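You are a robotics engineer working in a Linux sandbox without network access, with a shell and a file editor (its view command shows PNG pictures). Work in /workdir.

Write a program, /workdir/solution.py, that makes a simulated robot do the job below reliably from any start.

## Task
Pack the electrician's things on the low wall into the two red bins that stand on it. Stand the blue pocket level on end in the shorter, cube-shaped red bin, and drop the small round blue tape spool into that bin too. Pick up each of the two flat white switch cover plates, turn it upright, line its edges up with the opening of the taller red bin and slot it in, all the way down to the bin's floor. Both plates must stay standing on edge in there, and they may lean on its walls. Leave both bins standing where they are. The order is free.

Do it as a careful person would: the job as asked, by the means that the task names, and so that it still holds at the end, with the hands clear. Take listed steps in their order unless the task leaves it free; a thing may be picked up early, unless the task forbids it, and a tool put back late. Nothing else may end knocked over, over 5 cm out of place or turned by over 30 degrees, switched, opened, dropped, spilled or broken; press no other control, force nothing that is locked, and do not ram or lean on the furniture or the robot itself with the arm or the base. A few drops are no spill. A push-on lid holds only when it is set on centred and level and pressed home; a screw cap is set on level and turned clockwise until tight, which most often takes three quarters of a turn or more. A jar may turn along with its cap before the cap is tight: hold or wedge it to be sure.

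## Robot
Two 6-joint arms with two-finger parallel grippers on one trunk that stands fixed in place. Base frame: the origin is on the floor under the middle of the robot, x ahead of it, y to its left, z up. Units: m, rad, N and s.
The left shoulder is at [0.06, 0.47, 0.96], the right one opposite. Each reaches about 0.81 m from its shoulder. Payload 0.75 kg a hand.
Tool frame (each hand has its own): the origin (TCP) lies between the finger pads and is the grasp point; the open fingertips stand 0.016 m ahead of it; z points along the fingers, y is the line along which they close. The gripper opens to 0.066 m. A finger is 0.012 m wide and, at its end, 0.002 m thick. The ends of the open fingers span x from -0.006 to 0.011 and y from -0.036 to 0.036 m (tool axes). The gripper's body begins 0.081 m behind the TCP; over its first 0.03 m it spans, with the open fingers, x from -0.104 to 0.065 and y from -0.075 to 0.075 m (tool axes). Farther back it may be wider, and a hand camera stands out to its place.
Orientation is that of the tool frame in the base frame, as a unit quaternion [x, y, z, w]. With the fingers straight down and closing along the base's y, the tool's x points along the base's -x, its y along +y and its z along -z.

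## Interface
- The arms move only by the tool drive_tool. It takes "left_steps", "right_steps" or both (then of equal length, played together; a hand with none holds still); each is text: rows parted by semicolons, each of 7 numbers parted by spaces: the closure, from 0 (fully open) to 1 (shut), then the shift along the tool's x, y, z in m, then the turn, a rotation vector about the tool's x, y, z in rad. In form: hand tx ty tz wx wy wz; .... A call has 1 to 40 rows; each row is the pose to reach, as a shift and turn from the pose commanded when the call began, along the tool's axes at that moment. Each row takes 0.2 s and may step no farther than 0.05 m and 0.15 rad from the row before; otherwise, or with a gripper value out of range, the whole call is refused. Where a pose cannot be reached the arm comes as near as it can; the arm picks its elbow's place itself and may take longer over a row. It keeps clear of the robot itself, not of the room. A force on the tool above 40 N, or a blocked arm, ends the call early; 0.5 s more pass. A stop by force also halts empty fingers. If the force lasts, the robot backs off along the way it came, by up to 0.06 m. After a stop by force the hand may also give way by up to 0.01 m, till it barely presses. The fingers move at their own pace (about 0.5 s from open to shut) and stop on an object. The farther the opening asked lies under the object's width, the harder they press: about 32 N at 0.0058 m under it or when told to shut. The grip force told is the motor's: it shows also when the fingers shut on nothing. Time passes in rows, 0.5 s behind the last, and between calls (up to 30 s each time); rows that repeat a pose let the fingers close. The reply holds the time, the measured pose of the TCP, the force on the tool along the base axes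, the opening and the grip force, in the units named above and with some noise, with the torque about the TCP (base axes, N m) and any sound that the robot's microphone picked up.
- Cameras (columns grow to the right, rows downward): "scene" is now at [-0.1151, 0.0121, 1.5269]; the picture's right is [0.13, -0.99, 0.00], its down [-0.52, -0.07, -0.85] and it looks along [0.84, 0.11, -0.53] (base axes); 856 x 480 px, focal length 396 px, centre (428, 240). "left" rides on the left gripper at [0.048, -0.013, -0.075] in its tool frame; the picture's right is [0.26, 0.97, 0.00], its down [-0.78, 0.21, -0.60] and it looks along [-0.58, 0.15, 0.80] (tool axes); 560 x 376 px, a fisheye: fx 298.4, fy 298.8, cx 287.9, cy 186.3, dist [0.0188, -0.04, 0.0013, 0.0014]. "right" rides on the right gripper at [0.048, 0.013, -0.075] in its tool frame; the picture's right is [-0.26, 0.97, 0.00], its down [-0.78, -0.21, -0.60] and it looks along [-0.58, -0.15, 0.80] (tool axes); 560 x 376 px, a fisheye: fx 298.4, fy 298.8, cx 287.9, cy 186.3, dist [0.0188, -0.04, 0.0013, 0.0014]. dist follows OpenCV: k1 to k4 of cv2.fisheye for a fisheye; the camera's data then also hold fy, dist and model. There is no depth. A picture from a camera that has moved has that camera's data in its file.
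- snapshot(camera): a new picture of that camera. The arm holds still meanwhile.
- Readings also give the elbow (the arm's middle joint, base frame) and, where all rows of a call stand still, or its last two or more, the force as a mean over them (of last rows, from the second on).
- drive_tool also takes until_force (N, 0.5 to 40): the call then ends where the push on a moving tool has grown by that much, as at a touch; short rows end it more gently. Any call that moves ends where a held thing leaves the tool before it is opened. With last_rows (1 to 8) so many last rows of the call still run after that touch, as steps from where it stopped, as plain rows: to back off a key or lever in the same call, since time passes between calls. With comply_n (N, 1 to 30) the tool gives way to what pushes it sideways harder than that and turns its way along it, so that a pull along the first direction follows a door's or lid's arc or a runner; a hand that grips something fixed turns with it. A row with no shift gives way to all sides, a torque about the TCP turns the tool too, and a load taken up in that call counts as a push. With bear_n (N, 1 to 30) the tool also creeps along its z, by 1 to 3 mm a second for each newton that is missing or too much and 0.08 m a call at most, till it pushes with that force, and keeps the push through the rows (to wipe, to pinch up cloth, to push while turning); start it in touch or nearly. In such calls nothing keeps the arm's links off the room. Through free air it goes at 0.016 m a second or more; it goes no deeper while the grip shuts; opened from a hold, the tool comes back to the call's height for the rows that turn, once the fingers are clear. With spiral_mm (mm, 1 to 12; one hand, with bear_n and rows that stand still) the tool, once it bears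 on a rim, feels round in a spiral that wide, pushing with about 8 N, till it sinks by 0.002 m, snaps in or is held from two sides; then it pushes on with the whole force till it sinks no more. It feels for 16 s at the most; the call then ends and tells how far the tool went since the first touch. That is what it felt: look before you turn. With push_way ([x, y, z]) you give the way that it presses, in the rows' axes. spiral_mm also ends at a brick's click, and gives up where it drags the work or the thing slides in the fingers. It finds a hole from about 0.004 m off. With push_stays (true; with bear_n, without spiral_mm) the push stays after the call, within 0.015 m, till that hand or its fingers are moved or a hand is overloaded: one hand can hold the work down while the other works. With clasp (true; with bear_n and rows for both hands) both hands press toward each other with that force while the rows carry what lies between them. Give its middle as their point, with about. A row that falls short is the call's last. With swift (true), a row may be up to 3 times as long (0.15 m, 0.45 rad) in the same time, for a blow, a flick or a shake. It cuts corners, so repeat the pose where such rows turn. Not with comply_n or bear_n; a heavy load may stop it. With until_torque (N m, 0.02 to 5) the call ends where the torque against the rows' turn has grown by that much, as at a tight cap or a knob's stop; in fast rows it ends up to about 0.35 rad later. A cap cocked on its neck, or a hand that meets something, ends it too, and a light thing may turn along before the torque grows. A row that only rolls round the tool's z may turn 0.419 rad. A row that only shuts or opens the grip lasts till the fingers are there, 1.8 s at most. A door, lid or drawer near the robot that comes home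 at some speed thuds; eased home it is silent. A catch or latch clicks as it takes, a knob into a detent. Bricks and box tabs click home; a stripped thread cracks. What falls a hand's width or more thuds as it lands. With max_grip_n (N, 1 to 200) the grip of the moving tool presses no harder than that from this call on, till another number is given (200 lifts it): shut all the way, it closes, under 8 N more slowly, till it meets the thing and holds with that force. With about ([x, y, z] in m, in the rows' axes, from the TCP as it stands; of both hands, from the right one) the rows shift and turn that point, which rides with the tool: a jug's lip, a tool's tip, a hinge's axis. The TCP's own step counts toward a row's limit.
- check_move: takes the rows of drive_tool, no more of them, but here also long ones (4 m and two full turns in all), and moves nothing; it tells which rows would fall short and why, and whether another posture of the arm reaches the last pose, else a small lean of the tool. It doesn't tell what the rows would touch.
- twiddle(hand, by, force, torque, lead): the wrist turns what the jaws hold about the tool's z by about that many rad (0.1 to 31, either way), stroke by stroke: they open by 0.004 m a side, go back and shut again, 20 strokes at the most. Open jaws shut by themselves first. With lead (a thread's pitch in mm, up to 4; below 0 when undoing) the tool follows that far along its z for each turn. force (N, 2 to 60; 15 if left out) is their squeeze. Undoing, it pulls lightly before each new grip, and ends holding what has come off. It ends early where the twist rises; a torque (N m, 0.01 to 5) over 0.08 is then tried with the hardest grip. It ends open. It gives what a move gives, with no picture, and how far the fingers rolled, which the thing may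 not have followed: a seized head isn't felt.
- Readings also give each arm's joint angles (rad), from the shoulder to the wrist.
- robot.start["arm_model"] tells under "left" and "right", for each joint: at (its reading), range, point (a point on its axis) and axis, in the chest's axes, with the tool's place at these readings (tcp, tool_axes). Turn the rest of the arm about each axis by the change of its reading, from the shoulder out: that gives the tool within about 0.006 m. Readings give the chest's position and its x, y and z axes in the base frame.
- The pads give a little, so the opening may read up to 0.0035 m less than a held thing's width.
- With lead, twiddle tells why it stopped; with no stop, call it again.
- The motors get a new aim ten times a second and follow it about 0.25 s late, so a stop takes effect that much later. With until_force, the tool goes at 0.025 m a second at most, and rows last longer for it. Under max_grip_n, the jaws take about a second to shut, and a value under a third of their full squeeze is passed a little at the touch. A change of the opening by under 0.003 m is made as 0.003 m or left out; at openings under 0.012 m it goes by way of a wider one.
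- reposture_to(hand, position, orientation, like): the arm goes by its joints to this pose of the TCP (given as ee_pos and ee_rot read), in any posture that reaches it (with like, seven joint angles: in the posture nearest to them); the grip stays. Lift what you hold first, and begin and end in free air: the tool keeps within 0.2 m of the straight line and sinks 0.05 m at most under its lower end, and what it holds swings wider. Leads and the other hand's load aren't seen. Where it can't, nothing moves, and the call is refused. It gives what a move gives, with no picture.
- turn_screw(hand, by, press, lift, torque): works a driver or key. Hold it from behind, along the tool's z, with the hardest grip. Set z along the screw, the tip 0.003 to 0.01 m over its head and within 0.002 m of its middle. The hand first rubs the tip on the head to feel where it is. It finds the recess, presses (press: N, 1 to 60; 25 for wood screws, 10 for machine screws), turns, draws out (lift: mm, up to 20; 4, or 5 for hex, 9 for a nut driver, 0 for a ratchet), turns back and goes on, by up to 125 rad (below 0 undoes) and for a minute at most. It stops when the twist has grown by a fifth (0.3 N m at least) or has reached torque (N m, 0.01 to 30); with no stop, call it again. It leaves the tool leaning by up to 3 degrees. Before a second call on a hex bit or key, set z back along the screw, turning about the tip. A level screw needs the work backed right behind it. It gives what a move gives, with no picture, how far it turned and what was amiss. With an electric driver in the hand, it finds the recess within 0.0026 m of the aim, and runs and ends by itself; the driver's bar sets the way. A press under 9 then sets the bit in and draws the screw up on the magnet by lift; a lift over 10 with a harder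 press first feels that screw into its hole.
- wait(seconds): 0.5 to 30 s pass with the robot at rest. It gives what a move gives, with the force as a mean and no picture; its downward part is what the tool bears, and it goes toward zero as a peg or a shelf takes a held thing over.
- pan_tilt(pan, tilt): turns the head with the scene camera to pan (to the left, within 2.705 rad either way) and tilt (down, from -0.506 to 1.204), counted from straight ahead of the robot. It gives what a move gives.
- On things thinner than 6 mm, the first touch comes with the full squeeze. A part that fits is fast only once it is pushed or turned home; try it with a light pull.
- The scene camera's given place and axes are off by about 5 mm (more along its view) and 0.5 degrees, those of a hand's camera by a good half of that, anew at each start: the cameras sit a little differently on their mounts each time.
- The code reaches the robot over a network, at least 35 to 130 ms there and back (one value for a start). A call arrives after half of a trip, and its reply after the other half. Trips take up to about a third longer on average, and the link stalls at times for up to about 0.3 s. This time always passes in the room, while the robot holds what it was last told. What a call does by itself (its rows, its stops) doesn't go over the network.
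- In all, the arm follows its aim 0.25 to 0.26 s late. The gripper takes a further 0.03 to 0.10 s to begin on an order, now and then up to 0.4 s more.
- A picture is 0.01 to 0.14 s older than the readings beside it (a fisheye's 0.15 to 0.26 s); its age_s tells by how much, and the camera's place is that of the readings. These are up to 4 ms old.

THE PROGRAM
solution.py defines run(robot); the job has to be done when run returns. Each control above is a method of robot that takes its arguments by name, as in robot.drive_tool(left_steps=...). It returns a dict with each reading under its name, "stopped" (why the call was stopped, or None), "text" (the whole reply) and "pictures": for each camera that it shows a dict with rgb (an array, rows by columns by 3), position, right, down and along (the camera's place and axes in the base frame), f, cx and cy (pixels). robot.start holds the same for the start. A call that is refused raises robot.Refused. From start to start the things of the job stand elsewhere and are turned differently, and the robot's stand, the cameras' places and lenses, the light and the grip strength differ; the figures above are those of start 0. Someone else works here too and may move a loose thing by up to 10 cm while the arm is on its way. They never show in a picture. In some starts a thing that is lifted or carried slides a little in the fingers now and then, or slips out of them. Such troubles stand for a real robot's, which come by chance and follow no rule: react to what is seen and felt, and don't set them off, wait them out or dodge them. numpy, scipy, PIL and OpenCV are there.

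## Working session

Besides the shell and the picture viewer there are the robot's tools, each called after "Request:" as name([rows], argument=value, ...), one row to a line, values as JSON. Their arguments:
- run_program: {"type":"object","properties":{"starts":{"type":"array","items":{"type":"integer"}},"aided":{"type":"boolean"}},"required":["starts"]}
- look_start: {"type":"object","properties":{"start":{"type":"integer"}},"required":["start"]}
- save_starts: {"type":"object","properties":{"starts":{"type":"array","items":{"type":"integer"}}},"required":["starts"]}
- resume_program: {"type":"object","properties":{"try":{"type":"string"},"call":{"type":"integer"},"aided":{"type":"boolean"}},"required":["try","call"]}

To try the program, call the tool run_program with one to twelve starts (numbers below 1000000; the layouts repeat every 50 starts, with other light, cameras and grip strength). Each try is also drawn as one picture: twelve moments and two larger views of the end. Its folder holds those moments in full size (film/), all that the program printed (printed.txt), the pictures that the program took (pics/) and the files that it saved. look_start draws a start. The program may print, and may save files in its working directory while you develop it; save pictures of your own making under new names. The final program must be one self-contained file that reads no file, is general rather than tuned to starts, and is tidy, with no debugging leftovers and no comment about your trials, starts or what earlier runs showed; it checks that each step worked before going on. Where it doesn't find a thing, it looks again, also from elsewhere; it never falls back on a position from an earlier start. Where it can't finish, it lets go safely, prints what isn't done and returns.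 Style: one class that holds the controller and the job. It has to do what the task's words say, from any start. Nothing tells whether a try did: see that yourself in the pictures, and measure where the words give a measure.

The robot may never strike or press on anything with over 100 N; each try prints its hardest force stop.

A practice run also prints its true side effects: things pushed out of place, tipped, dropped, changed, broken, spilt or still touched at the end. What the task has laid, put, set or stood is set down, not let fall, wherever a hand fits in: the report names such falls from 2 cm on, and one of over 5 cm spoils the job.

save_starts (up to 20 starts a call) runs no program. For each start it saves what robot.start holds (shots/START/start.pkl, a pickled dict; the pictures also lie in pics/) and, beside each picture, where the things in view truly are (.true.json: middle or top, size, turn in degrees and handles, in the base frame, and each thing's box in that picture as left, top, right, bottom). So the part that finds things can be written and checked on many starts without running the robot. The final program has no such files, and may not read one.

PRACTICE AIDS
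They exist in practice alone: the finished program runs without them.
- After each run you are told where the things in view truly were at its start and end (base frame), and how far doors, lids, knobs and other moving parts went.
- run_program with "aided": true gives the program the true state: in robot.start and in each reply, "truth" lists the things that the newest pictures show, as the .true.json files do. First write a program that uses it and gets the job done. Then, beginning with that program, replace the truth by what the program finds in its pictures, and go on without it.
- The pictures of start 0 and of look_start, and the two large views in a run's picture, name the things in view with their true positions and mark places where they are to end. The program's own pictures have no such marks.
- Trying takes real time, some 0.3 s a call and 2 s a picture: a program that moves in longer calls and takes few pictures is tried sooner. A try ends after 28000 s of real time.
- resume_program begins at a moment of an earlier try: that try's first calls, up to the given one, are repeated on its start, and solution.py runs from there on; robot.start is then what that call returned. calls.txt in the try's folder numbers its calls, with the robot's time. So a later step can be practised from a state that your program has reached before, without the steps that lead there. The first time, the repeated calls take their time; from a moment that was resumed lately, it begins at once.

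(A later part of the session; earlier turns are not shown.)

```bash
cd /workdir/dev; cat p3_job.py; cat harness.py devtools.py; cat t13.py off.py x3.py
```

```text
    # ------------------------------------------------------------ planning

    def passage(self, hand, poses, gap, obstacles, needed, **notes):
        """Rates a path of the hand by its clearance and by the strain of the arm."""
        if not all(self.postures(hand, pose) for pose in poses):
            return None
        space = room(hand_model(hand, round(gap * 1000)), poses[::-1], obstacles, needed)
        entry = space > needed and self.entry(hand, poses)
        return entry and Record(hand=hand, poses=poses, gap=gap, clearance=space, q=entry.q, cost=entry.cost, **notes)

    def viewpoint(self, hand, target, slant, distance, swerve=0):
        """A posture whose camera looks down at a point from about that slant and distance."""
        obstacles, heading = self.obstacles(), heading_of(target - self.arms[hand].shoulder)
        model = hand_model(hand, round(FULL_GAP * 1000))

        def rate(choice, needed):
            turned, slanted, roll, away = choice
            pose = (frame(target) @ pointing(heading + turned * DEG, slanted * DEG, roll * DEG)
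                    @ frame(-Z * away, Y * 25 * DEG) @ frame(-CAMERA))
            entry = self.entry(hand, [pose])
            return entry and Record(q=entry.q, cost=entry.cost, clearance=room(model, [pose], obstacles, limit=0.05))

        best = best_of(choices(costs((swerve - 25, swerve, swerve + 25), 0.0002, swerve),
                               costs(range(slant, slant + 50, 8), 0.0005, slant),
                               costs((0, -90, 90, -150, 150), 0.00001),
                               costs((distance - 0.03, distance, distance + 0.04), 0.1, distance)), rate, 0.05, 0.02)
        if not best:
            raise Setback(f"the {hand} hand finds no place to look from")
        return best.q

    def toward(self, hand, pose):
        """The level direction from a shoulder to a pose."""
        return unit((pose[:3, 3] - self.arms[hand].shoulder) * [1, 1, 0])

    def stand_off(self, hand, pose, shift):
        """A shifted tool pose that leans toward the robot as far as the arm's reach needs."""
        back, arm = np.cross(self.toward(hand, pose), Z), self.arms[hand]
        for lean in range(0, 21, 4):
            moved = frame(pose[:3, 3] + shift, back * lean * DEG) @ frame(-pose[:3, 3]) @ pose
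            if np.linalg.norm(moved[:3, 3] - moved[:3, 2] * arm.palm - arm.shoulder) < 0.965 * (arm.upper + arm.fore):
                break
        return moved

    def plan_standing(self, hand, grip):
        """How to lower the level, held like this, into a far corner of the cube bin."""
        obstacles, (length, width, thick) = self.obstacles(self.level), self.level.model.size
        floor = self.cube.pose @ frame(Z * (BIN_FLOOR - self.cube.model.size[2] / 2))
        half = self.cube.model.size[0] / 2 - 0.005 - BIN_WALL - 0.005
        corners = {corner: 0.004 * (1 - unit(floor[:3, :2] @ corner) @ self.toward(hand, self.cube.pose))
                   for corner in itertools.product((-1, 1), repeat=2)}

        def rate(choice, needed):
            corner, turn = choice
            foot = np.abs(spin(Z, turn * DEG)[:2, :2]) @ [width / 2, thick / 2]
            stand = frame((*(corner * (half - foot)), length / 2 + BIN_FLOOR - self.cube.model.size[2] / 2)) @ hanging(turn * DEG)
            path = [frame(Z * height) @ stand for height in (0.11, 0.07, 0.03, 0)]
            poses = [self.cube.pose @ pose @ inverse(grip) for pose in path]
            return self.passage(hand, poses + [poses[-1] @ frame(-Z * 0.06)], width + 0.02, obstacles, needed, path=path)

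        return best_of(choices(corners, {turn: 0.003 * (turn % 90 > 0) for turn in range(0, 360, 30)}), rate, 0.012, 0.003)

    def plan_level(self, hand):
        """A grip across the level, toward the end that will be its top."""
        obstacles = self.obstacles(self.level, wall=False)
        wall = placed(WALL, frame(-Z * 0.008) @ self.wall.pose)
        obstacles, standing = joined([obstacles, wall]), {}

        def rate(choice, needed):
            end, cant, up, tilt, roll = choice
            hold = frame((-up, 0, 0.0002 * abs(cant) - 0.003)) @ pointing(0, tilt * DEG, roll * DEG) @ frame(-FINGERTIP)
            canted = spin(Z, end * DEG) @ spin(X, cant * DEG)
            grasp = self.level.pose @ canted @ hold
            pick = self.passage(hand, [self.stand_off(hand, grasp, -0.06 * grasp[:3, 2]), grasp], FULL_GAP, obstacles,
                                needed, end=spin(Z, end * DEG), hold=spin(X, cant * DEG) @ hold)
            if pick and choice[2:] not in standing:
                standing[choice[2:]] = self.plan_standing(hand, inverse(hold))
            if pick and standing[choice[2:]]:
                pick.cost += 0.012 - standing[choice[2:]].score
                return pick
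            return None

        return best_of(choices({0: 0, 180: 0}, costs((0, -6, 6, -12, 12), 0.0003),
                               costs((0.015, 0.025, 0.035, 0.045, 0.06), 0.1, 0.025),
                               costs((0, 15, 30, 45), 0.00005, 30), {0: 0, 180: 0.003}), rate, 0.012, 0.003)

    def plan_spool(self, hand, lying, least=0.003):
        """A grip across the spool, lying at a pose."""
        wall = placed(WALL, frame(-Z * 0.009) @ self.wall.pose)
        obstacles = joined([self.obstacles(self.spool, wall=False), wall])
        heading = heading_of(lying[:3, 3] - self.arms[hand].shoulder)

        def rate(choice, needed):
            swerve, tilt = choice
            grasp = (frame(lying[:3, 3] - Z * 0.001, Z * (heading + swerve * DEG)) @ frame(X * 0.00005 * tilt)
                     @ pointing(0, tilt * DEG) @ frame(-FINGERTIP))
            return self.passage(hand, [self.stand_off(hand, grasp, -0.05 * grasp[:3, 2]), grasp], FULL_GAP, obstacles, needed,
                                end=np.eye(4), hold=inverse(lying) @ grasp)

        return best_of(choices(costs(range(-75, 76, 15), 0.00003), costs((0, 10, 20, 30, 38, 45), 0.00008, 10)),
                       rate, 0.01, least)

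    def plan_drop(self, hand):
        """How to bring the spool as far down into the cube bin as the fingers fit, beside the level."""
        obstacles, grip = self.obstacles(), self.spool.pose
        held_tilt = math.acos(min(1.0, abs(grip[2, 2]))) / DEG
        rim = self.cube.pose[:3, 3] + Z * self.cube.model.size[2] / 2
        away = unit((rim - self.level.pose[:3, 3]) * [1, 1, 0]) if self.level.packed else np.zeros(3)
        heading = heading_of(self.toward(hand, self.cube.pose))

        def rate(choice, needed):
            swerve, tilt, aside, depth = choice
            spot = rim + away * aside - Z * depth
            turn = pointing(heading + swerve * DEG, tilt * DEG)
            poses = [frame(spot + Z * up - turn[:3, :3] @ grip[:3, 3]) @ turn for up in (depth + 0.035, 0.015, 0)]
            plan = self.passage(hand, poses, 0.06, obstacles, needed, path=[inverse(self.cube.pose) @ pose @ grip for pose in poses])
            if plan:
                fall = [frame(spot), frame((*spot[:2], WALL_TOP + 0.03))]
                plan.clearance = min(plan.clearance, room(self.spool.model.body, fall, obstacles) + 0.002)
            return plan

        return best_of(choices(costs(range(-60, 61, 15), 0.00001), costs((0, 10, 20, 30, 40), 0.00004, held_tilt),
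                               costs((0.004, 0.009, 0.014, 0.019), 0.05, 0.014),
                               costs((0.03, 0.022, 0.014, 0.006, -0.002, -0.012), 0.15, 0.03)), rate, 0.006, 0.002)

    @staticmethod
    def plate_hold(angle):
        """The tool on a plate's end, turned by an angle in its plane, with the camera looking along the plate."""
        tip = (0.015 - MODELS["plate"].size[0] / 2, min(0.024, 0.00055 * angle), 0)
        return frame(tip) @ pointing(angle * DEG, math.pi / 2, math.pi / 2) @ frame(-FINGERTIP)

    def plan_slotting(self, hand, plate, holds):
        """How to lower a plate into the tall bin, for the best of some holds (each with its cost).

        The plate ends leaning a little to one side, so that it leaves the other side free. On
        the way in it may lean toward the robot, as far as the arm's reach needs.
        """
        obstacles, length = self.obstacles(plate), plate.model.size[0]
        depth = self.tall.model.size[2] - BIN_FLOOR
        floor = frame(Z * (BIN_FLOOR - self.tall.model.size[2] / 2))
        back = self.tall.pose[:3, :3].T @ np.cross(self.toward(hand, self.tall.pose), Z)
        first = not any(other.packed for other in self.plates)

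        def pose_at(turn, aside, lean, height, tip):
            middle = np.clip(depth - height, 0, length) / 2
            lift = 0.035 * abs(math.sin(tip))
            stand = spin(Z, turn) @ frame(Y * aside, -X * lean) @ frame(Z * (height + middle + lift))
            return floor @ frame(stand[:3, 3], back * tip) @ frame(-stand[:3, 3]) @ stand @ frame(Z * (length / 2 - middle)) @ hanging(0)

        def rate(choice, needed):
            k, end, skew, side, aside, lean, drop = choice
            hold, stand = holds[k][1], ((end + skew) * DEG, side * aside, side * lean * DEG)
            if not self.postures(hand, self.tall.pose @ pose_at(*stand, drop, 0) @ hold):
                return None
            low = self.tall.pose @ pose_at(*stand, max(drop, 0.008), 0)
            if (room(plate.model.body, [low], obstacles) <= needed
                    or room(hand_model(hand, 13), [self.tall.pose @ pose_at(*stand, drop, 0) @ hold], obstacles) <= needed):
                return None

            def way_in(tip, needed):
                heights = [depth + 0.014] + list(np.linspace(depth - 0.012, drop, 5))
                path = [pose_at(*stand, height, tip * DEG * min(1.0, (height - drop) / (depth - drop)) ** 1.7)
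                        for height in heights]
                plan = self.passage(hand, [self.tall.pose @ pose @ hold for pose in path], 0.013, obstacles, needed,
                                    path=path, hold=hold, choice=(*choice, tip))
                if plan:
                    inside = [self.tall.pose @ pose for pose in path[:-1]] + [low]
                    plan.clearance = min(plan.clearance, room(plate.model.body, inside, obstacles, needed))
                    plan.cost += tip * 0.00003
                return plan

            return best_of([(tip * 0.00003, tip) for tip in (0, 8, 16, 24, 32)], way_in, 0.005, needed)

        return best_of(choices({k: cost for k, (cost, _) in enumerate(holds)}, {0: 0, 180: 0},
                               costs((0, -15, 15, -30, 30, -45, 45, -55, 55), 0.00005), {-1: 0, 1: 0},
                               costs((0.012, 0.006, 0, -0.006, -0.012), 0.15 if first else 0.06, 0.006),
                               costs((4, 8), 0.0001, 4),
                               {0.001: 0, 0.006: 0.0005, 0.011: 0.0013, 0.016: 0.003, 0.025: 0.007, 0.038: 0.011}),
                       rate, 0.005, 0.0015)

    def plan_pickup(self, hand, plate, lying, hold, needed=0.004):
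        """How to pinch a plate, lying at a pose, by an end that stands out over the wall's edge."""
        obstacles, plans = self.obstacles(plate), []
        for end in (spin(Z, 0), spin(Z, math.pi), spin(X, math.pi), spin(Y, math.pi)):
            grasp = frame(Z * 0.001) @ lying @ end @ hold
            if grasp[0, 2] > 0.4 and grasp[0, 3] < self.wall.pose[0, 3]:
                before = grasp @ frame(-Z * 0.045)
                plans.append(self.passage(hand, [frame(Z * 0.04) @ before, before, grasp], 0.036, obstacles, needed,
                                          end=end, hold=hold))
        return max(filter(None, plans), key=lambda plan: min(plan.clearance, 0.008) - plan.cost, default=None)

    def plan_stroke(self, hand, plate, start, finish, needed=0.002):
        """How to set both fingertips on a plate to slide it from one pose to another."""
        obstacles, turn = self.obstacles(plate, wall=False), apart(start, finish)[1]
        half = plate.model.size / 2

        def rate(choice, needed):
            skew, gap, along, flip, tilt = choice
            touch = frame((along, 0, half[2]), Z * (skew + flip) * DEG)
            if np.any(np.abs(carried(touch, np.outer((-gap / 2, gap / 2), Y))[:, :2]) > half[:2] - 0.009):
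                return None
            hold = touch @ pointing(0, tilt * DEG) @ frame(-FINGERTIP - X * 0.005 * (tilt > 0))
            poses = [between(start, finish, share) @ hold for share in (0, 0.5, 1)]
            above = [self.stand_off(hand, pose, Z * 0.04) for pose in poses[::2]]
            return self.passage(hand, [above[0], *poses, above[1]], gap, obstacles, needed, hold=hold)

        return best_of(choices(costs((90, 70, 110, 50, 130, 25, 155, 0), 0.00002, 90), {FULL_GAP: 0, 0.044: 0.001 + 0.004 * turn},
                               costs((0, -0.012, 0.012, -0.025, 0.025), 0.1), {0: 0, 180: 0},
                               costs((0, 15, 30, 42), 0.00005)), rate, 0.01, needed)

    def plan_sliding(self, hand, plate, hold):
        """The first of the strokes that bring a plate to where it can be pinched."""
        obstacles, start = self.obstacles(plate, wall=False), plate.pose
        yaw, (x, y, z) = heading_of(start[:3, 0]), start[:3, 3]
        cramped = min(0.0, clearance(placed(plate.model.body, start), obstacles) - 0.005)

        @lru_cache(maxsize=None)
        def pickup(inset, shift, heading):
            return self.plan_pickup(hand, plate, frame((self.wall.pose[0, 3] + inset, y + shift, z), Z * heading * DEG), hold)

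        @lru_cache(maxsize=None)
        def stroke(a, b):
            return self.plan_stroke(hand, plate, frame((*a[:2], z), Z * a[2]), frame((*b[:2], z), Z * b[2]))

        def rate(choice, needed):
            inset, shift, heading, way, shift_first = choice
            turn = wrapped(heading * DEG - yaw, math.pi)
            turn -= way * math.copysign(math.pi, turn)
            goal = np.array([self.wall.pose[0, 3] + inset, y + shift, yaw + turn])
            stops = [np.array([x, y, yaw])] + [np.array([(x + goal[0]) / 2, y + shift, yaw])] * shift_first
            stops += list(np.linspace(stops[-1], goal, math.ceil(abs(turn) / (42 * DEG) + 1e-6) + 1)[1:])
            poses = [frame((*stop[:2], z), Z * stop[2]) for stop in stops]
            plan = pickup(inset, shift, heading)
            if not plan or plan.clearance <= needed:
                return None
            sweep = room(plate.model.body, subdivided(poses, 0.012, 0.15)[1:], obstacles, limit=0.01)
            space = min(plan.clearance, 0.0075 + (sweep - cramped / 2) / 2)
            strokes = []
            for a, b in zip(stops, stops[1:]):
                strokes.append(space > needed and stroke(tuple(a.round(4)), tuple(b.round(4))))
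                if not strokes[-1]:
                    return None
                space = min(space, strokes[-1].clearance)
            return Record(clearance=space, cost=plan.cost, stroke=strokes[0], finish=poses[1], poses=poses, sweep=sweep)

        candidates = choices({0.026: 0, 0.022: 0.0007, 0.018: 0.002}, costs((0, -0.008, 0.008, -0.016, 0.016, -0.03, 0.03, -0.05, 0.05), 0.03),
                             {heading: 0 for heading in range(-50, 51, 10)}, {0: 0, 1: 0}, {0: 0, 1: 0.001})
        turns = {(heading, way): abs(way * math.pi - abs(wrapped(heading * DEG - yaw, math.pi)))
                 for heading in range(-50, 51, 10) for way in (0, 1)}
        return best_of([(cost + 0.0015 * turns[choice[2:4]], choice) for cost, choice in candidates], rate, 0.01, 0.003)

class Dev(Packer):
    def __init__(s,robot):
        super().__init__(robot); s.log=[]; s.n=0; s.calls=0; s.truth=None; s.t0=time.time(); s.views=[]
    def order(s,control,**a):
        r=super().order(control,**a); s.calls+=1
        if 'truth' in r and control=='snapshot': s.truth=r['truth']
        if control!='snapshot':
            s.log.append(dict(n=s.calls,control=control,args=a,reply={k:v for k,v in r.items() if k not in('pictures','truth')},
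              goal={h:s.arms[h].goal.copy() for h in HANDS},ways={h:s.arms[h].ways.copy() for h in HANDS},trim={h:s.arms[h].trim.copy() for h in HANDS},held={h:bool(s.held(h)) for h in HANDS}))
            if r.get('stopped'): print('   STOP',s.calls,r['stopped'])
            if 'sound' in r.get('text','').lower() or 'thud' in r.get('text',''): print('   SOUND',s.calls,[l for l in r['text'].split('\n') if 'sound' in l.lower() or 'thud' in l])
        return r
    def take(s,camera):
        import copy
        v=super().take(camera); s.n+=1; v.n=s.n; v.truth=s.truth
        s.views.append(dict(n=s.n,view=Record(**{**v.__dict__,'image':v.image.astype(np.float16),'free':v.free.astype(np.float16)}),state=s.state.copy(),cov=s.covariance.copy(),things={k:(None if t.pose is None else t.pose.copy(),t.holder) for k,t in s.things.items()},reading={k:v for k,v in s.reading.items() if k not in('pictures','truth')}))
        return v
    def fit(s,view,only=None):
        r=super().fit(view,only); s.last=r; return r
    def absorb(s,view):
        super().absorb(view); r=s.last
        cv2.imwrite('v%02d_%s.jpg'%(view.n,view.camera),overlay(s,view,r.report,1.3),[1,88])
        tr=view.truth if isinstance(view.truth,list) else (view.truth or {}).get('things',[]) if view.truth else []
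        cmp={n:(d,y) for n,d,y,k,t in compare(s,tr)}
        print(' v%02d c%d %s sur %.0f'%(view.n,s.calls,view.camera,r.surprise),' '.join('%s %.2f/%d%s;'%(n[:4],q.match,q.shown,' (%.0f,%.0f,%.0f,%.0f°)'%(*cmp[n][0],cmp[n][1]) if n in cmp else '') for n,q in r.report.items() if q.shown>3))
        return view
    def err(s,h,tag=''):
        a=s.tool(h); b=s.tool_at(h,s.arms[h].goal)
        print('   %s %s at %s err %s %.1f° F %s gap %.4f'%(tag,h,np.round(a[:3,3],4),np.round((a-b)[:3,3]*1e3,1),apart(a,b)[1]/DEG,s.reading[h+'_contact_force'],s.reading[h+'_finger_gap']))
    def dump(s):
        pickle.dump(dict(log=s.log,views=s.views,start={k:v for k,v in s.robot.start.items() if k not in('pictures','truth')}),open('log.pkl','wb'))
        print('calls',s.calls,'pictures',s.n,'real %.0f s'%(time.time()-s.t0),'sim',s.reading['time_s'],'offsets',np.round(s.state[18:30]/DEG,1))

def run(robot):
    P=Dev(robot)
    try: experiment(P)
    except Exception: print(traceback.format_exc())
    P.dump()

# ======== development harness ========
import pickle, time, traceback
def overlay(P,view,report,S=1.5):
    im=np.clip(view.image*(1.25 if view.camera=='scene' else 1),0,255).astype(np.uint8)
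    im[view.free<.99]=im[view.free<.99]*np.array([.8,.8,.8])+np.array([0,0,40])
    if view.camera=='scene': S=S*1.5
    im=cv2.resize(im,None,fx=S,fy=S,interpolation=cv2.INTER_CUBIC)
    for n,r in report.items():
        for u in r.pixels: cv2.circle(im,tuple(int(v) for v in np.round(((u+.5)*S-.5))),1,(0,255,0),-1)
        for u in r.found: cv2.circle(im,tuple(int(v) for v in np.round(((u+.5)*S-.5))),0,(255,0,255),-1)
    if view.camera=='scene': im=im[int(im.shape[0]*.15):int(im.shape[0]*.65),int(im.shape[1]*.15):int(im.shape[1]*.85)]
    return np.ascontiguousarray(im[...,::-1])
TRUE_NAME={'tall bin':'tall parts bin','cube bin':'parts bin','level':'pocket level','spool':'thread tape spool','first plate':'switch cover plate','second plate':'switch cover plate'}
def compare(P,truth):
    out=[]
    for n,t in P.things.items():
        if n=='wall' or t.pose is None: continue
        T=P.place(t); c=[k for k in truth if k['name']==TRUE_NAME[n] and 'centre' in k]
        if not c: continue
        k=min(c,key=lambda k:np.linalg.norm(k['centre']-T[:3,3])); d=(T[:3,3]-k['centre'])*1e3
        if np.linalg.norm(d)>100 and 'plate' in n and len(c)<2: continue
        yaw=0 if n=='spool' else math.degrees(wrapped(heading_of(T[:3,0])-k['yaw']*DEG,math.pi/2 if n=='cube bin' else math.pi))
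        out.append((n,d,yaw,k,t))
    return out
exec(open('off.py').read())
import os
def layout(s):
    st=pickle.load(open(f'../shots/{s}/start.pkl','rb')); P=Packer(Fake(st)); T={}
    for c in ('scene','left','right'):
        for k in json.load(open(f'../shots/{s}/pics/000_{c}.true.json'))['things']:
            if 'yaw' in k and 'centre' in k: T[(k['name'],round(k['centre'][1],3))]=k
    P.put(P.wall,frame((.512,0,WALL_TOP)),[0]*6)
    for n,t in P.things.items():
        if n=='wall': continue
        c=sorted([k for (m,_),k in T.items() if m==TRUE_NAME[n]],key=lambda k:-k['centre'][1])
        if n=='second plate': c=c[1:]
        if c: k=c[0]; t.pose=frame((*k['centre'][:2],WALL_TOP+t.model.size[2]/2),Z*k['yaw']*DEG)
    if P.cube.pose is None:
        keys=[k for (m,_),k in T.items() if m=='key bunch']; y=keys[0]['centre'][1]-.137 if keys else max(.42,P.level.pose[1,3]+.15)
        P.cube.pose=frame((.57,y,WALL_TOP+.0475),Z*s*.3)
    if P.tall.pose is None: P.tall.pose=frame((.57,-.14,WALL_TOP+.0675))
    P.fence_off(); return P
if __name__=='__main__':
  for s in map(int,sys.argv[2:]):
    P=layout(s); print('== start',s)
    if 'l' in sys.argv[1]:
        t0=time.time(); p=P.plan_level('left'); t1=time.time()
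        if not p: print('  NO LEVEL'); continue
        g=inverse(p.hold); st=P.plan_standing('left',g)
        print('  level %.1fs up %.3f tilt %.0f cam %+.1f cl %.3f q'%(t1-t0,-carried(p.hold,FINGERTIP)[0],math.degrees(math.asin(p.hold[0,2])),p.hold[0,0],p.clearance),p.q,'stand cl %.3f'%st.clearance,st.q)
        P.level.pose=P.cube.pose@st.path[-1]; P.level.packed=True
        t0=time.time(); p=P.plan_spool('left',P.spool.pose)
        if not p:
            p=P.plan_spool('right',P.spool.pose); print('  RELAY',p and (p.clearance,p.q)); continue
        P.spool.pose=inverse(p.hold); P.spool.holder='left'; d=P.plan_drop('left')
        print('  spool %.1fs tilt %.0f cl %.3f'%(time.time()-t0,math.degrees(math.acos(-p.hold[2,2]*.99999)),p.clearance),p.q,'drop',d and ('%.3f'%d.clearance,d.path[-1][:3,3]*1e3,round(math.degrees(math.acos(-d.poses[-1][2,2]*.99999))),d.q))
    if 'p' in sys.argv[1]:
      for pl in P.plates:
        t0=time.time(); holds=[(a*.00002,P.plate_hold(a)) for a in (0,15,30,45,60,75)]
        p=P.plan_slotting('right',pl,holds); t1=time.time()
        print('  slot %.1fs D %.3f'%(t1-t0,np.linalg.norm((P.tall.pose[:3,3]-P.arms['right'].shoulder)[:2])),p and (p.choice,round(p.clearance,4),p.q))
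        if not p: break
        if 's' in sys.argv[1]:
          for n in range(8):
            k=P.plan_pickup('right',pl,pl.pose,p.hold)
            if k: print('    pickup cl %.4f'%k.clearance,k.q); break
            t0=time.time(); d=P.plan_sliding('right',pl,p.hold)
            if not d: print('    NO SLIDE'); break
            print('    slide %.1fs'%(time.time()-t0),pl.pose[:2,3]*1e3,round(heading_of(pl.pose[:3,0])/DEG),'->',d.finish[:2,3]*1e3,round(heading_of(d.finish[:3,0])/DEG),'n',len(d.poses)-1,'sweep %.4f hand %.4f gap %.3f tilt %.0f'%(d.sweep,d.stroke.clearance,d.stroke.gap,math.degrees(math.acos(-d.stroke.hold[2,2]*.99999))))
            pl.pose=d.finish
        # let it fall to its side
        F=P.tall.pose@p.path[-1]; F=frame(-Z*p.choice[6])@F; foot=F@frame(X*.057); sg=np.sign(-F[2,2]) ; best=F
        for a in range(0,30):
            G=max((foot@spin(Y,sg*a*DEG)@frame(-X*.057) for sg in (1,-1)),key=lambda G:G[2,0])
            pl.pose=None
            if clearance(placed(pl.model.body,frame(Z*.003)@G),P.obstacles())<0: break
            best=G
        pl.pose=best; pl.packed=True
import pickle,sys,json,copy
exec(open('/workdir/dev/p1_base.py').read()+open('/workdir/dev/p2_ctrl.py').read()+open('/workdir/dev/p3_job.py').read()+open('/workdir/dev/devtools.py').read())
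np.set_printoptions(precision=2,suppress=True,linewidth=200)
class Fake:
    Refused=Exception
    def __init__(s,st): s.start=st
def load(run):
    import glob
    L=pickle.load(open(glob.glob(f'/workdir/runs/{run}*/log.pkl')[0],'rb'))
    for r in L['views']:
        r['view'].image=r['view'].image.astype(np.float32); r['view'].free=r['view'].free.astype(np.float32)
    return L
def restore(L,r):
    P=Packer(Fake(L['start'])); P.reading=r['reading']; P.state=r['state'].copy(); P.covariance=r['cov'].copy()
    for k,(p,h) in r['things'].items(): P.things[k].pose=p; P.things[k].holder=h
    return P
def truthlist(v): return v.truth if isinstance(v.truth,list) else (v.truth or {}).get('things',[])
def experiment(P):
    for h in HANDS: P.swing(h,P.parking(h)); P.sight_fingers(h)
    P.order('pan_tilt',pan=0,tilt=.75)
    v=P.take('scene'); P.find_wall(v); print([t.name for t in P.find(v,list(P.things.values())[1:])])
    h='right'
    def go(T):
        q=P.posture(h,T,P.arms[h].goal); P.travel(h,q)
    go(frame((.48,-.2,1.11))@pointing(30*DEG,20*DEG)); P.look(h)
    go(frame((.5,-.33,1.06))@pointing(0,0)); P.look(h)
    pl=min(P.plates,key=lambda t:t.pose[1,3])
    def stroke(dx,dy,dyaw,press,gap,tilt=0,speed=.03):
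        P.set_gap(h,gap)
        hd=wrapped(heading_of(pl.pose[:3,1]),math.pi); c=pl.pose[:3,3]+[0,0,.00275]
        def at(z,s=0): return frame(c+[dx*s,dy*s,z])@pointing(hd+dyaw*DEG*s,tilt*DEG)@frame(-FINGERTIP)
        go(at(.06)); P.look(h); old=pl.pose.copy(); hd=wrapped(heading_of(pl.pose[:3,1]),math.pi); c=pl.pose[:3,3]+[0,0,.00275]
        P.follow(h,[at(.008)]); P.follow(h,[at(-press)],.02); P.err(h,'press'); P.look(h)
        if pl.match<.5:
            print('NOT THERE'); P.follow(h,[at(.06)]); P.park(h); P.find(P.take('scene'),[pl]); return
        P.follow(h,[at(-press,s) for s in np.linspace(0,1,6)[1:]],speed); P.err(h,'drag')
        P.follow(h,[at(.06,1)]); v=P.take(h)
        P.choose(v,pl,[frame(np.array([dx,dy,0]))@old@spin(Z,k*dyaw*DEG) for k in (0,.33,.66,1)],[.007,.007,0,0,0,6*DEG]); P.absorb(v)
        print('==== asked',dx,dy,dyaw,'press',press,'gap',gap,'tilt',tilt,'got',np.round((pl.pose-old)[:2,3]*1e3,1),round(wrapped(heading_of(pl.pose[:3,0])-heading_of(old[:3,0]),math.pi)/DEG,1))
    stroke(0,.03,0,.003,.066); stroke(0,-.385-pl.pose[1,3],0,.003,.066)
    stroke(0,0,30,.002,.066)
    stroke(0,0,-30,.006,.066)
    stroke(0,0,30,.012,.066)
    stroke(0,0,-30,.004,.066,30)
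    stroke(0,0,30,.004,.045)
    stroke(-.02,0,-30,.004,.066)
    stroke(0,0,30,.004,.066,0,.1)
    P.park(h)
```

View /workdir/start0/pics/000_scene.png

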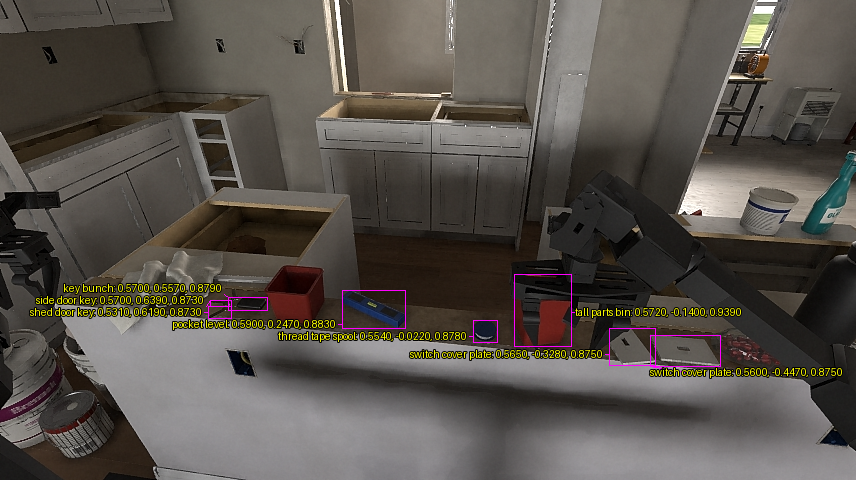

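```bash
cd /workdir/dev; time python3 t13.py ps 0 1 2 3; ls ../runs ../runs/011*
```

```text
== start 0
  slot 5.2s D 0.609 ((2, 0, -45, -1, -0.006, 4, 0.011, 16), np.float64(0.0049), array([0.43, 0.41, 0.92, 0.42, 1.15, 2.46]))
    slide 0.2s [ 565. -328.] 14 -> [ 538. -328.] 10 n 1 sweep 0.0100 hand 0.0200 gap 0.066 tilt 0
    pickup cl 0.0144 [-0.08  0.42  2.52 -0.79 -1.43  1.71]
  slot 2.5s D 0.609 ((2, 0, -45, -1, -0.012, 4, 0.006, 16), np.float64(0.0017), array([0.44, 0.4 , 0.94, 0.41, 1.14, 2.47]))
    slide 2.5s [ 560. -447.] -90 -> [ 549. -432.] -130 n 2 sweep 0.0047 hand 0.0139 gap 0.066 tilt 0
    slide 0.3s [ 549. -432.] -130 -> [ 538. -432.] -170 n 1 sweep 0.0100 hand 0.0135 gap 0.066 tilt 0
    pickup cl 0.0144 [-0.48  0.45  2.41 -1.19 -1.47  1.83]
== start 1
  slot 4.6s D 0.586 ((1, 0, -30, 1, 0, 4, 0.011, 16), np.float64(0.0054), array([0.45, 0.37, 0.89, 0.2 , 1.41, 2.11]))
    slide 0.6s [ 557. -317.] -178 -> [ 538. -317.] -180 n 1 sweep 0.0100 hand 0.0111 gap 0.066 tilt 0
    pickup cl 0.0144 [ 0.86  0.47  2.35  1.14 -1.43 -1.86]
  slot 2.4s D 0.586 ((2, 0, -30, 1, -0.012, 4, 0.011, 8), np.float64(0.0043), array([0.37, 0.53, 0.67, 0.45, 1.49, 2.06]))
    slide 2.6s [ 560. -447.] -90 -> [ 549. -432.] -130 n 2 sweep 0.0047 hand 0.0139 gap 0.066 tilt 0
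    slide 0.3s [ 549. -432.] -130 -> [ 538. -432.] -170 n 1 sweep 0.0100 hand 0.0135 gap 0.066 tilt 0
    pickup cl 0.0144 [-0.48  0.45  2.42 -1.19 -1.47  1.83]
== start 2
  slot 0.6s D 0.579 ((1, 0, 0, -1, 0, 4, 0.006, 16), np.float64(0.0053), array([ 0.58,  0.33,  0.94, -0.2 ,  1.39, -2.11]))
    slide 2.8s [ 550. -330.] -90 -> [ 544. -315.] -60 n 2 sweep 0.0032 hand 0.0106 gap 0.066 tilt 0
    slide 0.3s [ 544. -315.] -60 -> [ 538. -315.] -30 n 1 sweep 0.0088 hand 0.0169 gap 0.066 tilt 0
    pickup cl 0.0103 [ 0.95  0.73  1.71 -1.45  1.68  0.88]
  slot 0.7s D 0.579 ((2, 0, 0, -1, -0.012, 4, 0.001, 8), np.float64(0.0065), array([ 0.67,  0.49,  0.75, -0.45,  1.46, -2.05]))
    slide 2.4s [ 560. -447.] -90 -> [ 549. -432.] -130 n 2 sweep 0.0047 hand 0.0139 gap 0.066 tilt 0
    slide 0.3s [ 549. -432.] -130 -> [ 538. -432.] -170 n 1 sweep 0.0100 hand 0.0135 gap 0.066 tilt 0
    pickup cl 0.0144 [-0.48  0.45  2.42 -1.19 -1.47  1.83]
== start 3
  slot 1.1s D 0.624 ((2, 0, -15, -1, 0, 4, 0.006, 16), np.float64(0.0063), array([ 0.7 ,  0.35,  1.03, -0.28,  1.02, -2.46]))
    slide 0.2s [ 591. -273.] -80 -> [ 564.5 -273. ] -45 n 2 sweep 0.0100 hand 0.0200 gap 0.066 tilt 0
    slide 0.1s [ 564.5 -273. ] -45 -> [ 538. -273.] -10 n 1 sweep 0.0100 hand 0.0200 gap 0.066 tilt 0
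    pickup cl 0.0104 [ 0.58  0.42  2.53  0.24 -1.38  1.53]
  slot 1.6s D 0.624 ((2, 0, -15, -1, -0.012, 4, 0.006, 16), np.float64(0.004), array([ 0.72,  0.38,  0.99, -0.29,  1.04, -2.44]))
    slide 0.3s [ 560. -416.] -144 -> [ 538. -416.] -170 n 1 sweep 0.0092 hand 0.0135 gap 0.066 tilt 0
    pickup cl 0.0144 [-0.43  0.44  2.44 -1.14 -1.46  1.81]
../runs:
002_start1
004_start0
005_start0
005_start3
006_start0
007_start0
008_start0
008_start3
009_start0
010_start14
011_start14

../runs/011_start14:
calls.txt
film
film.png
log.pkl
pics
printed.txt
solution.py
v03_scene.jpg
v04_right.jpg
v05_right.jpg
v06_right.jpg
v07_right.jpg
v08_right.jpg
v09_right.jpg
v10_right.jpg
v11_right.jpg
v12_right.jpg
v13_right.jpg
v14_right.jpg
v15_right.jpg
v16_right.jpg
v17_right.jpg
v18_right.jpg
v19_right.jpg
v20_right.jpg
v21_right.jpg
v22_right.jpg
v23_right.jpg
v24_right.jpg
v25_right.jpg
v26_right.jpg
v27_right.jpg
v28_right.jpg
v29_right.jpg
v30_right.jpg
v31_right.jpg
v32_right.jpg
real	0m32.478s
user	0m30.339s
sys	0m0.441s
```

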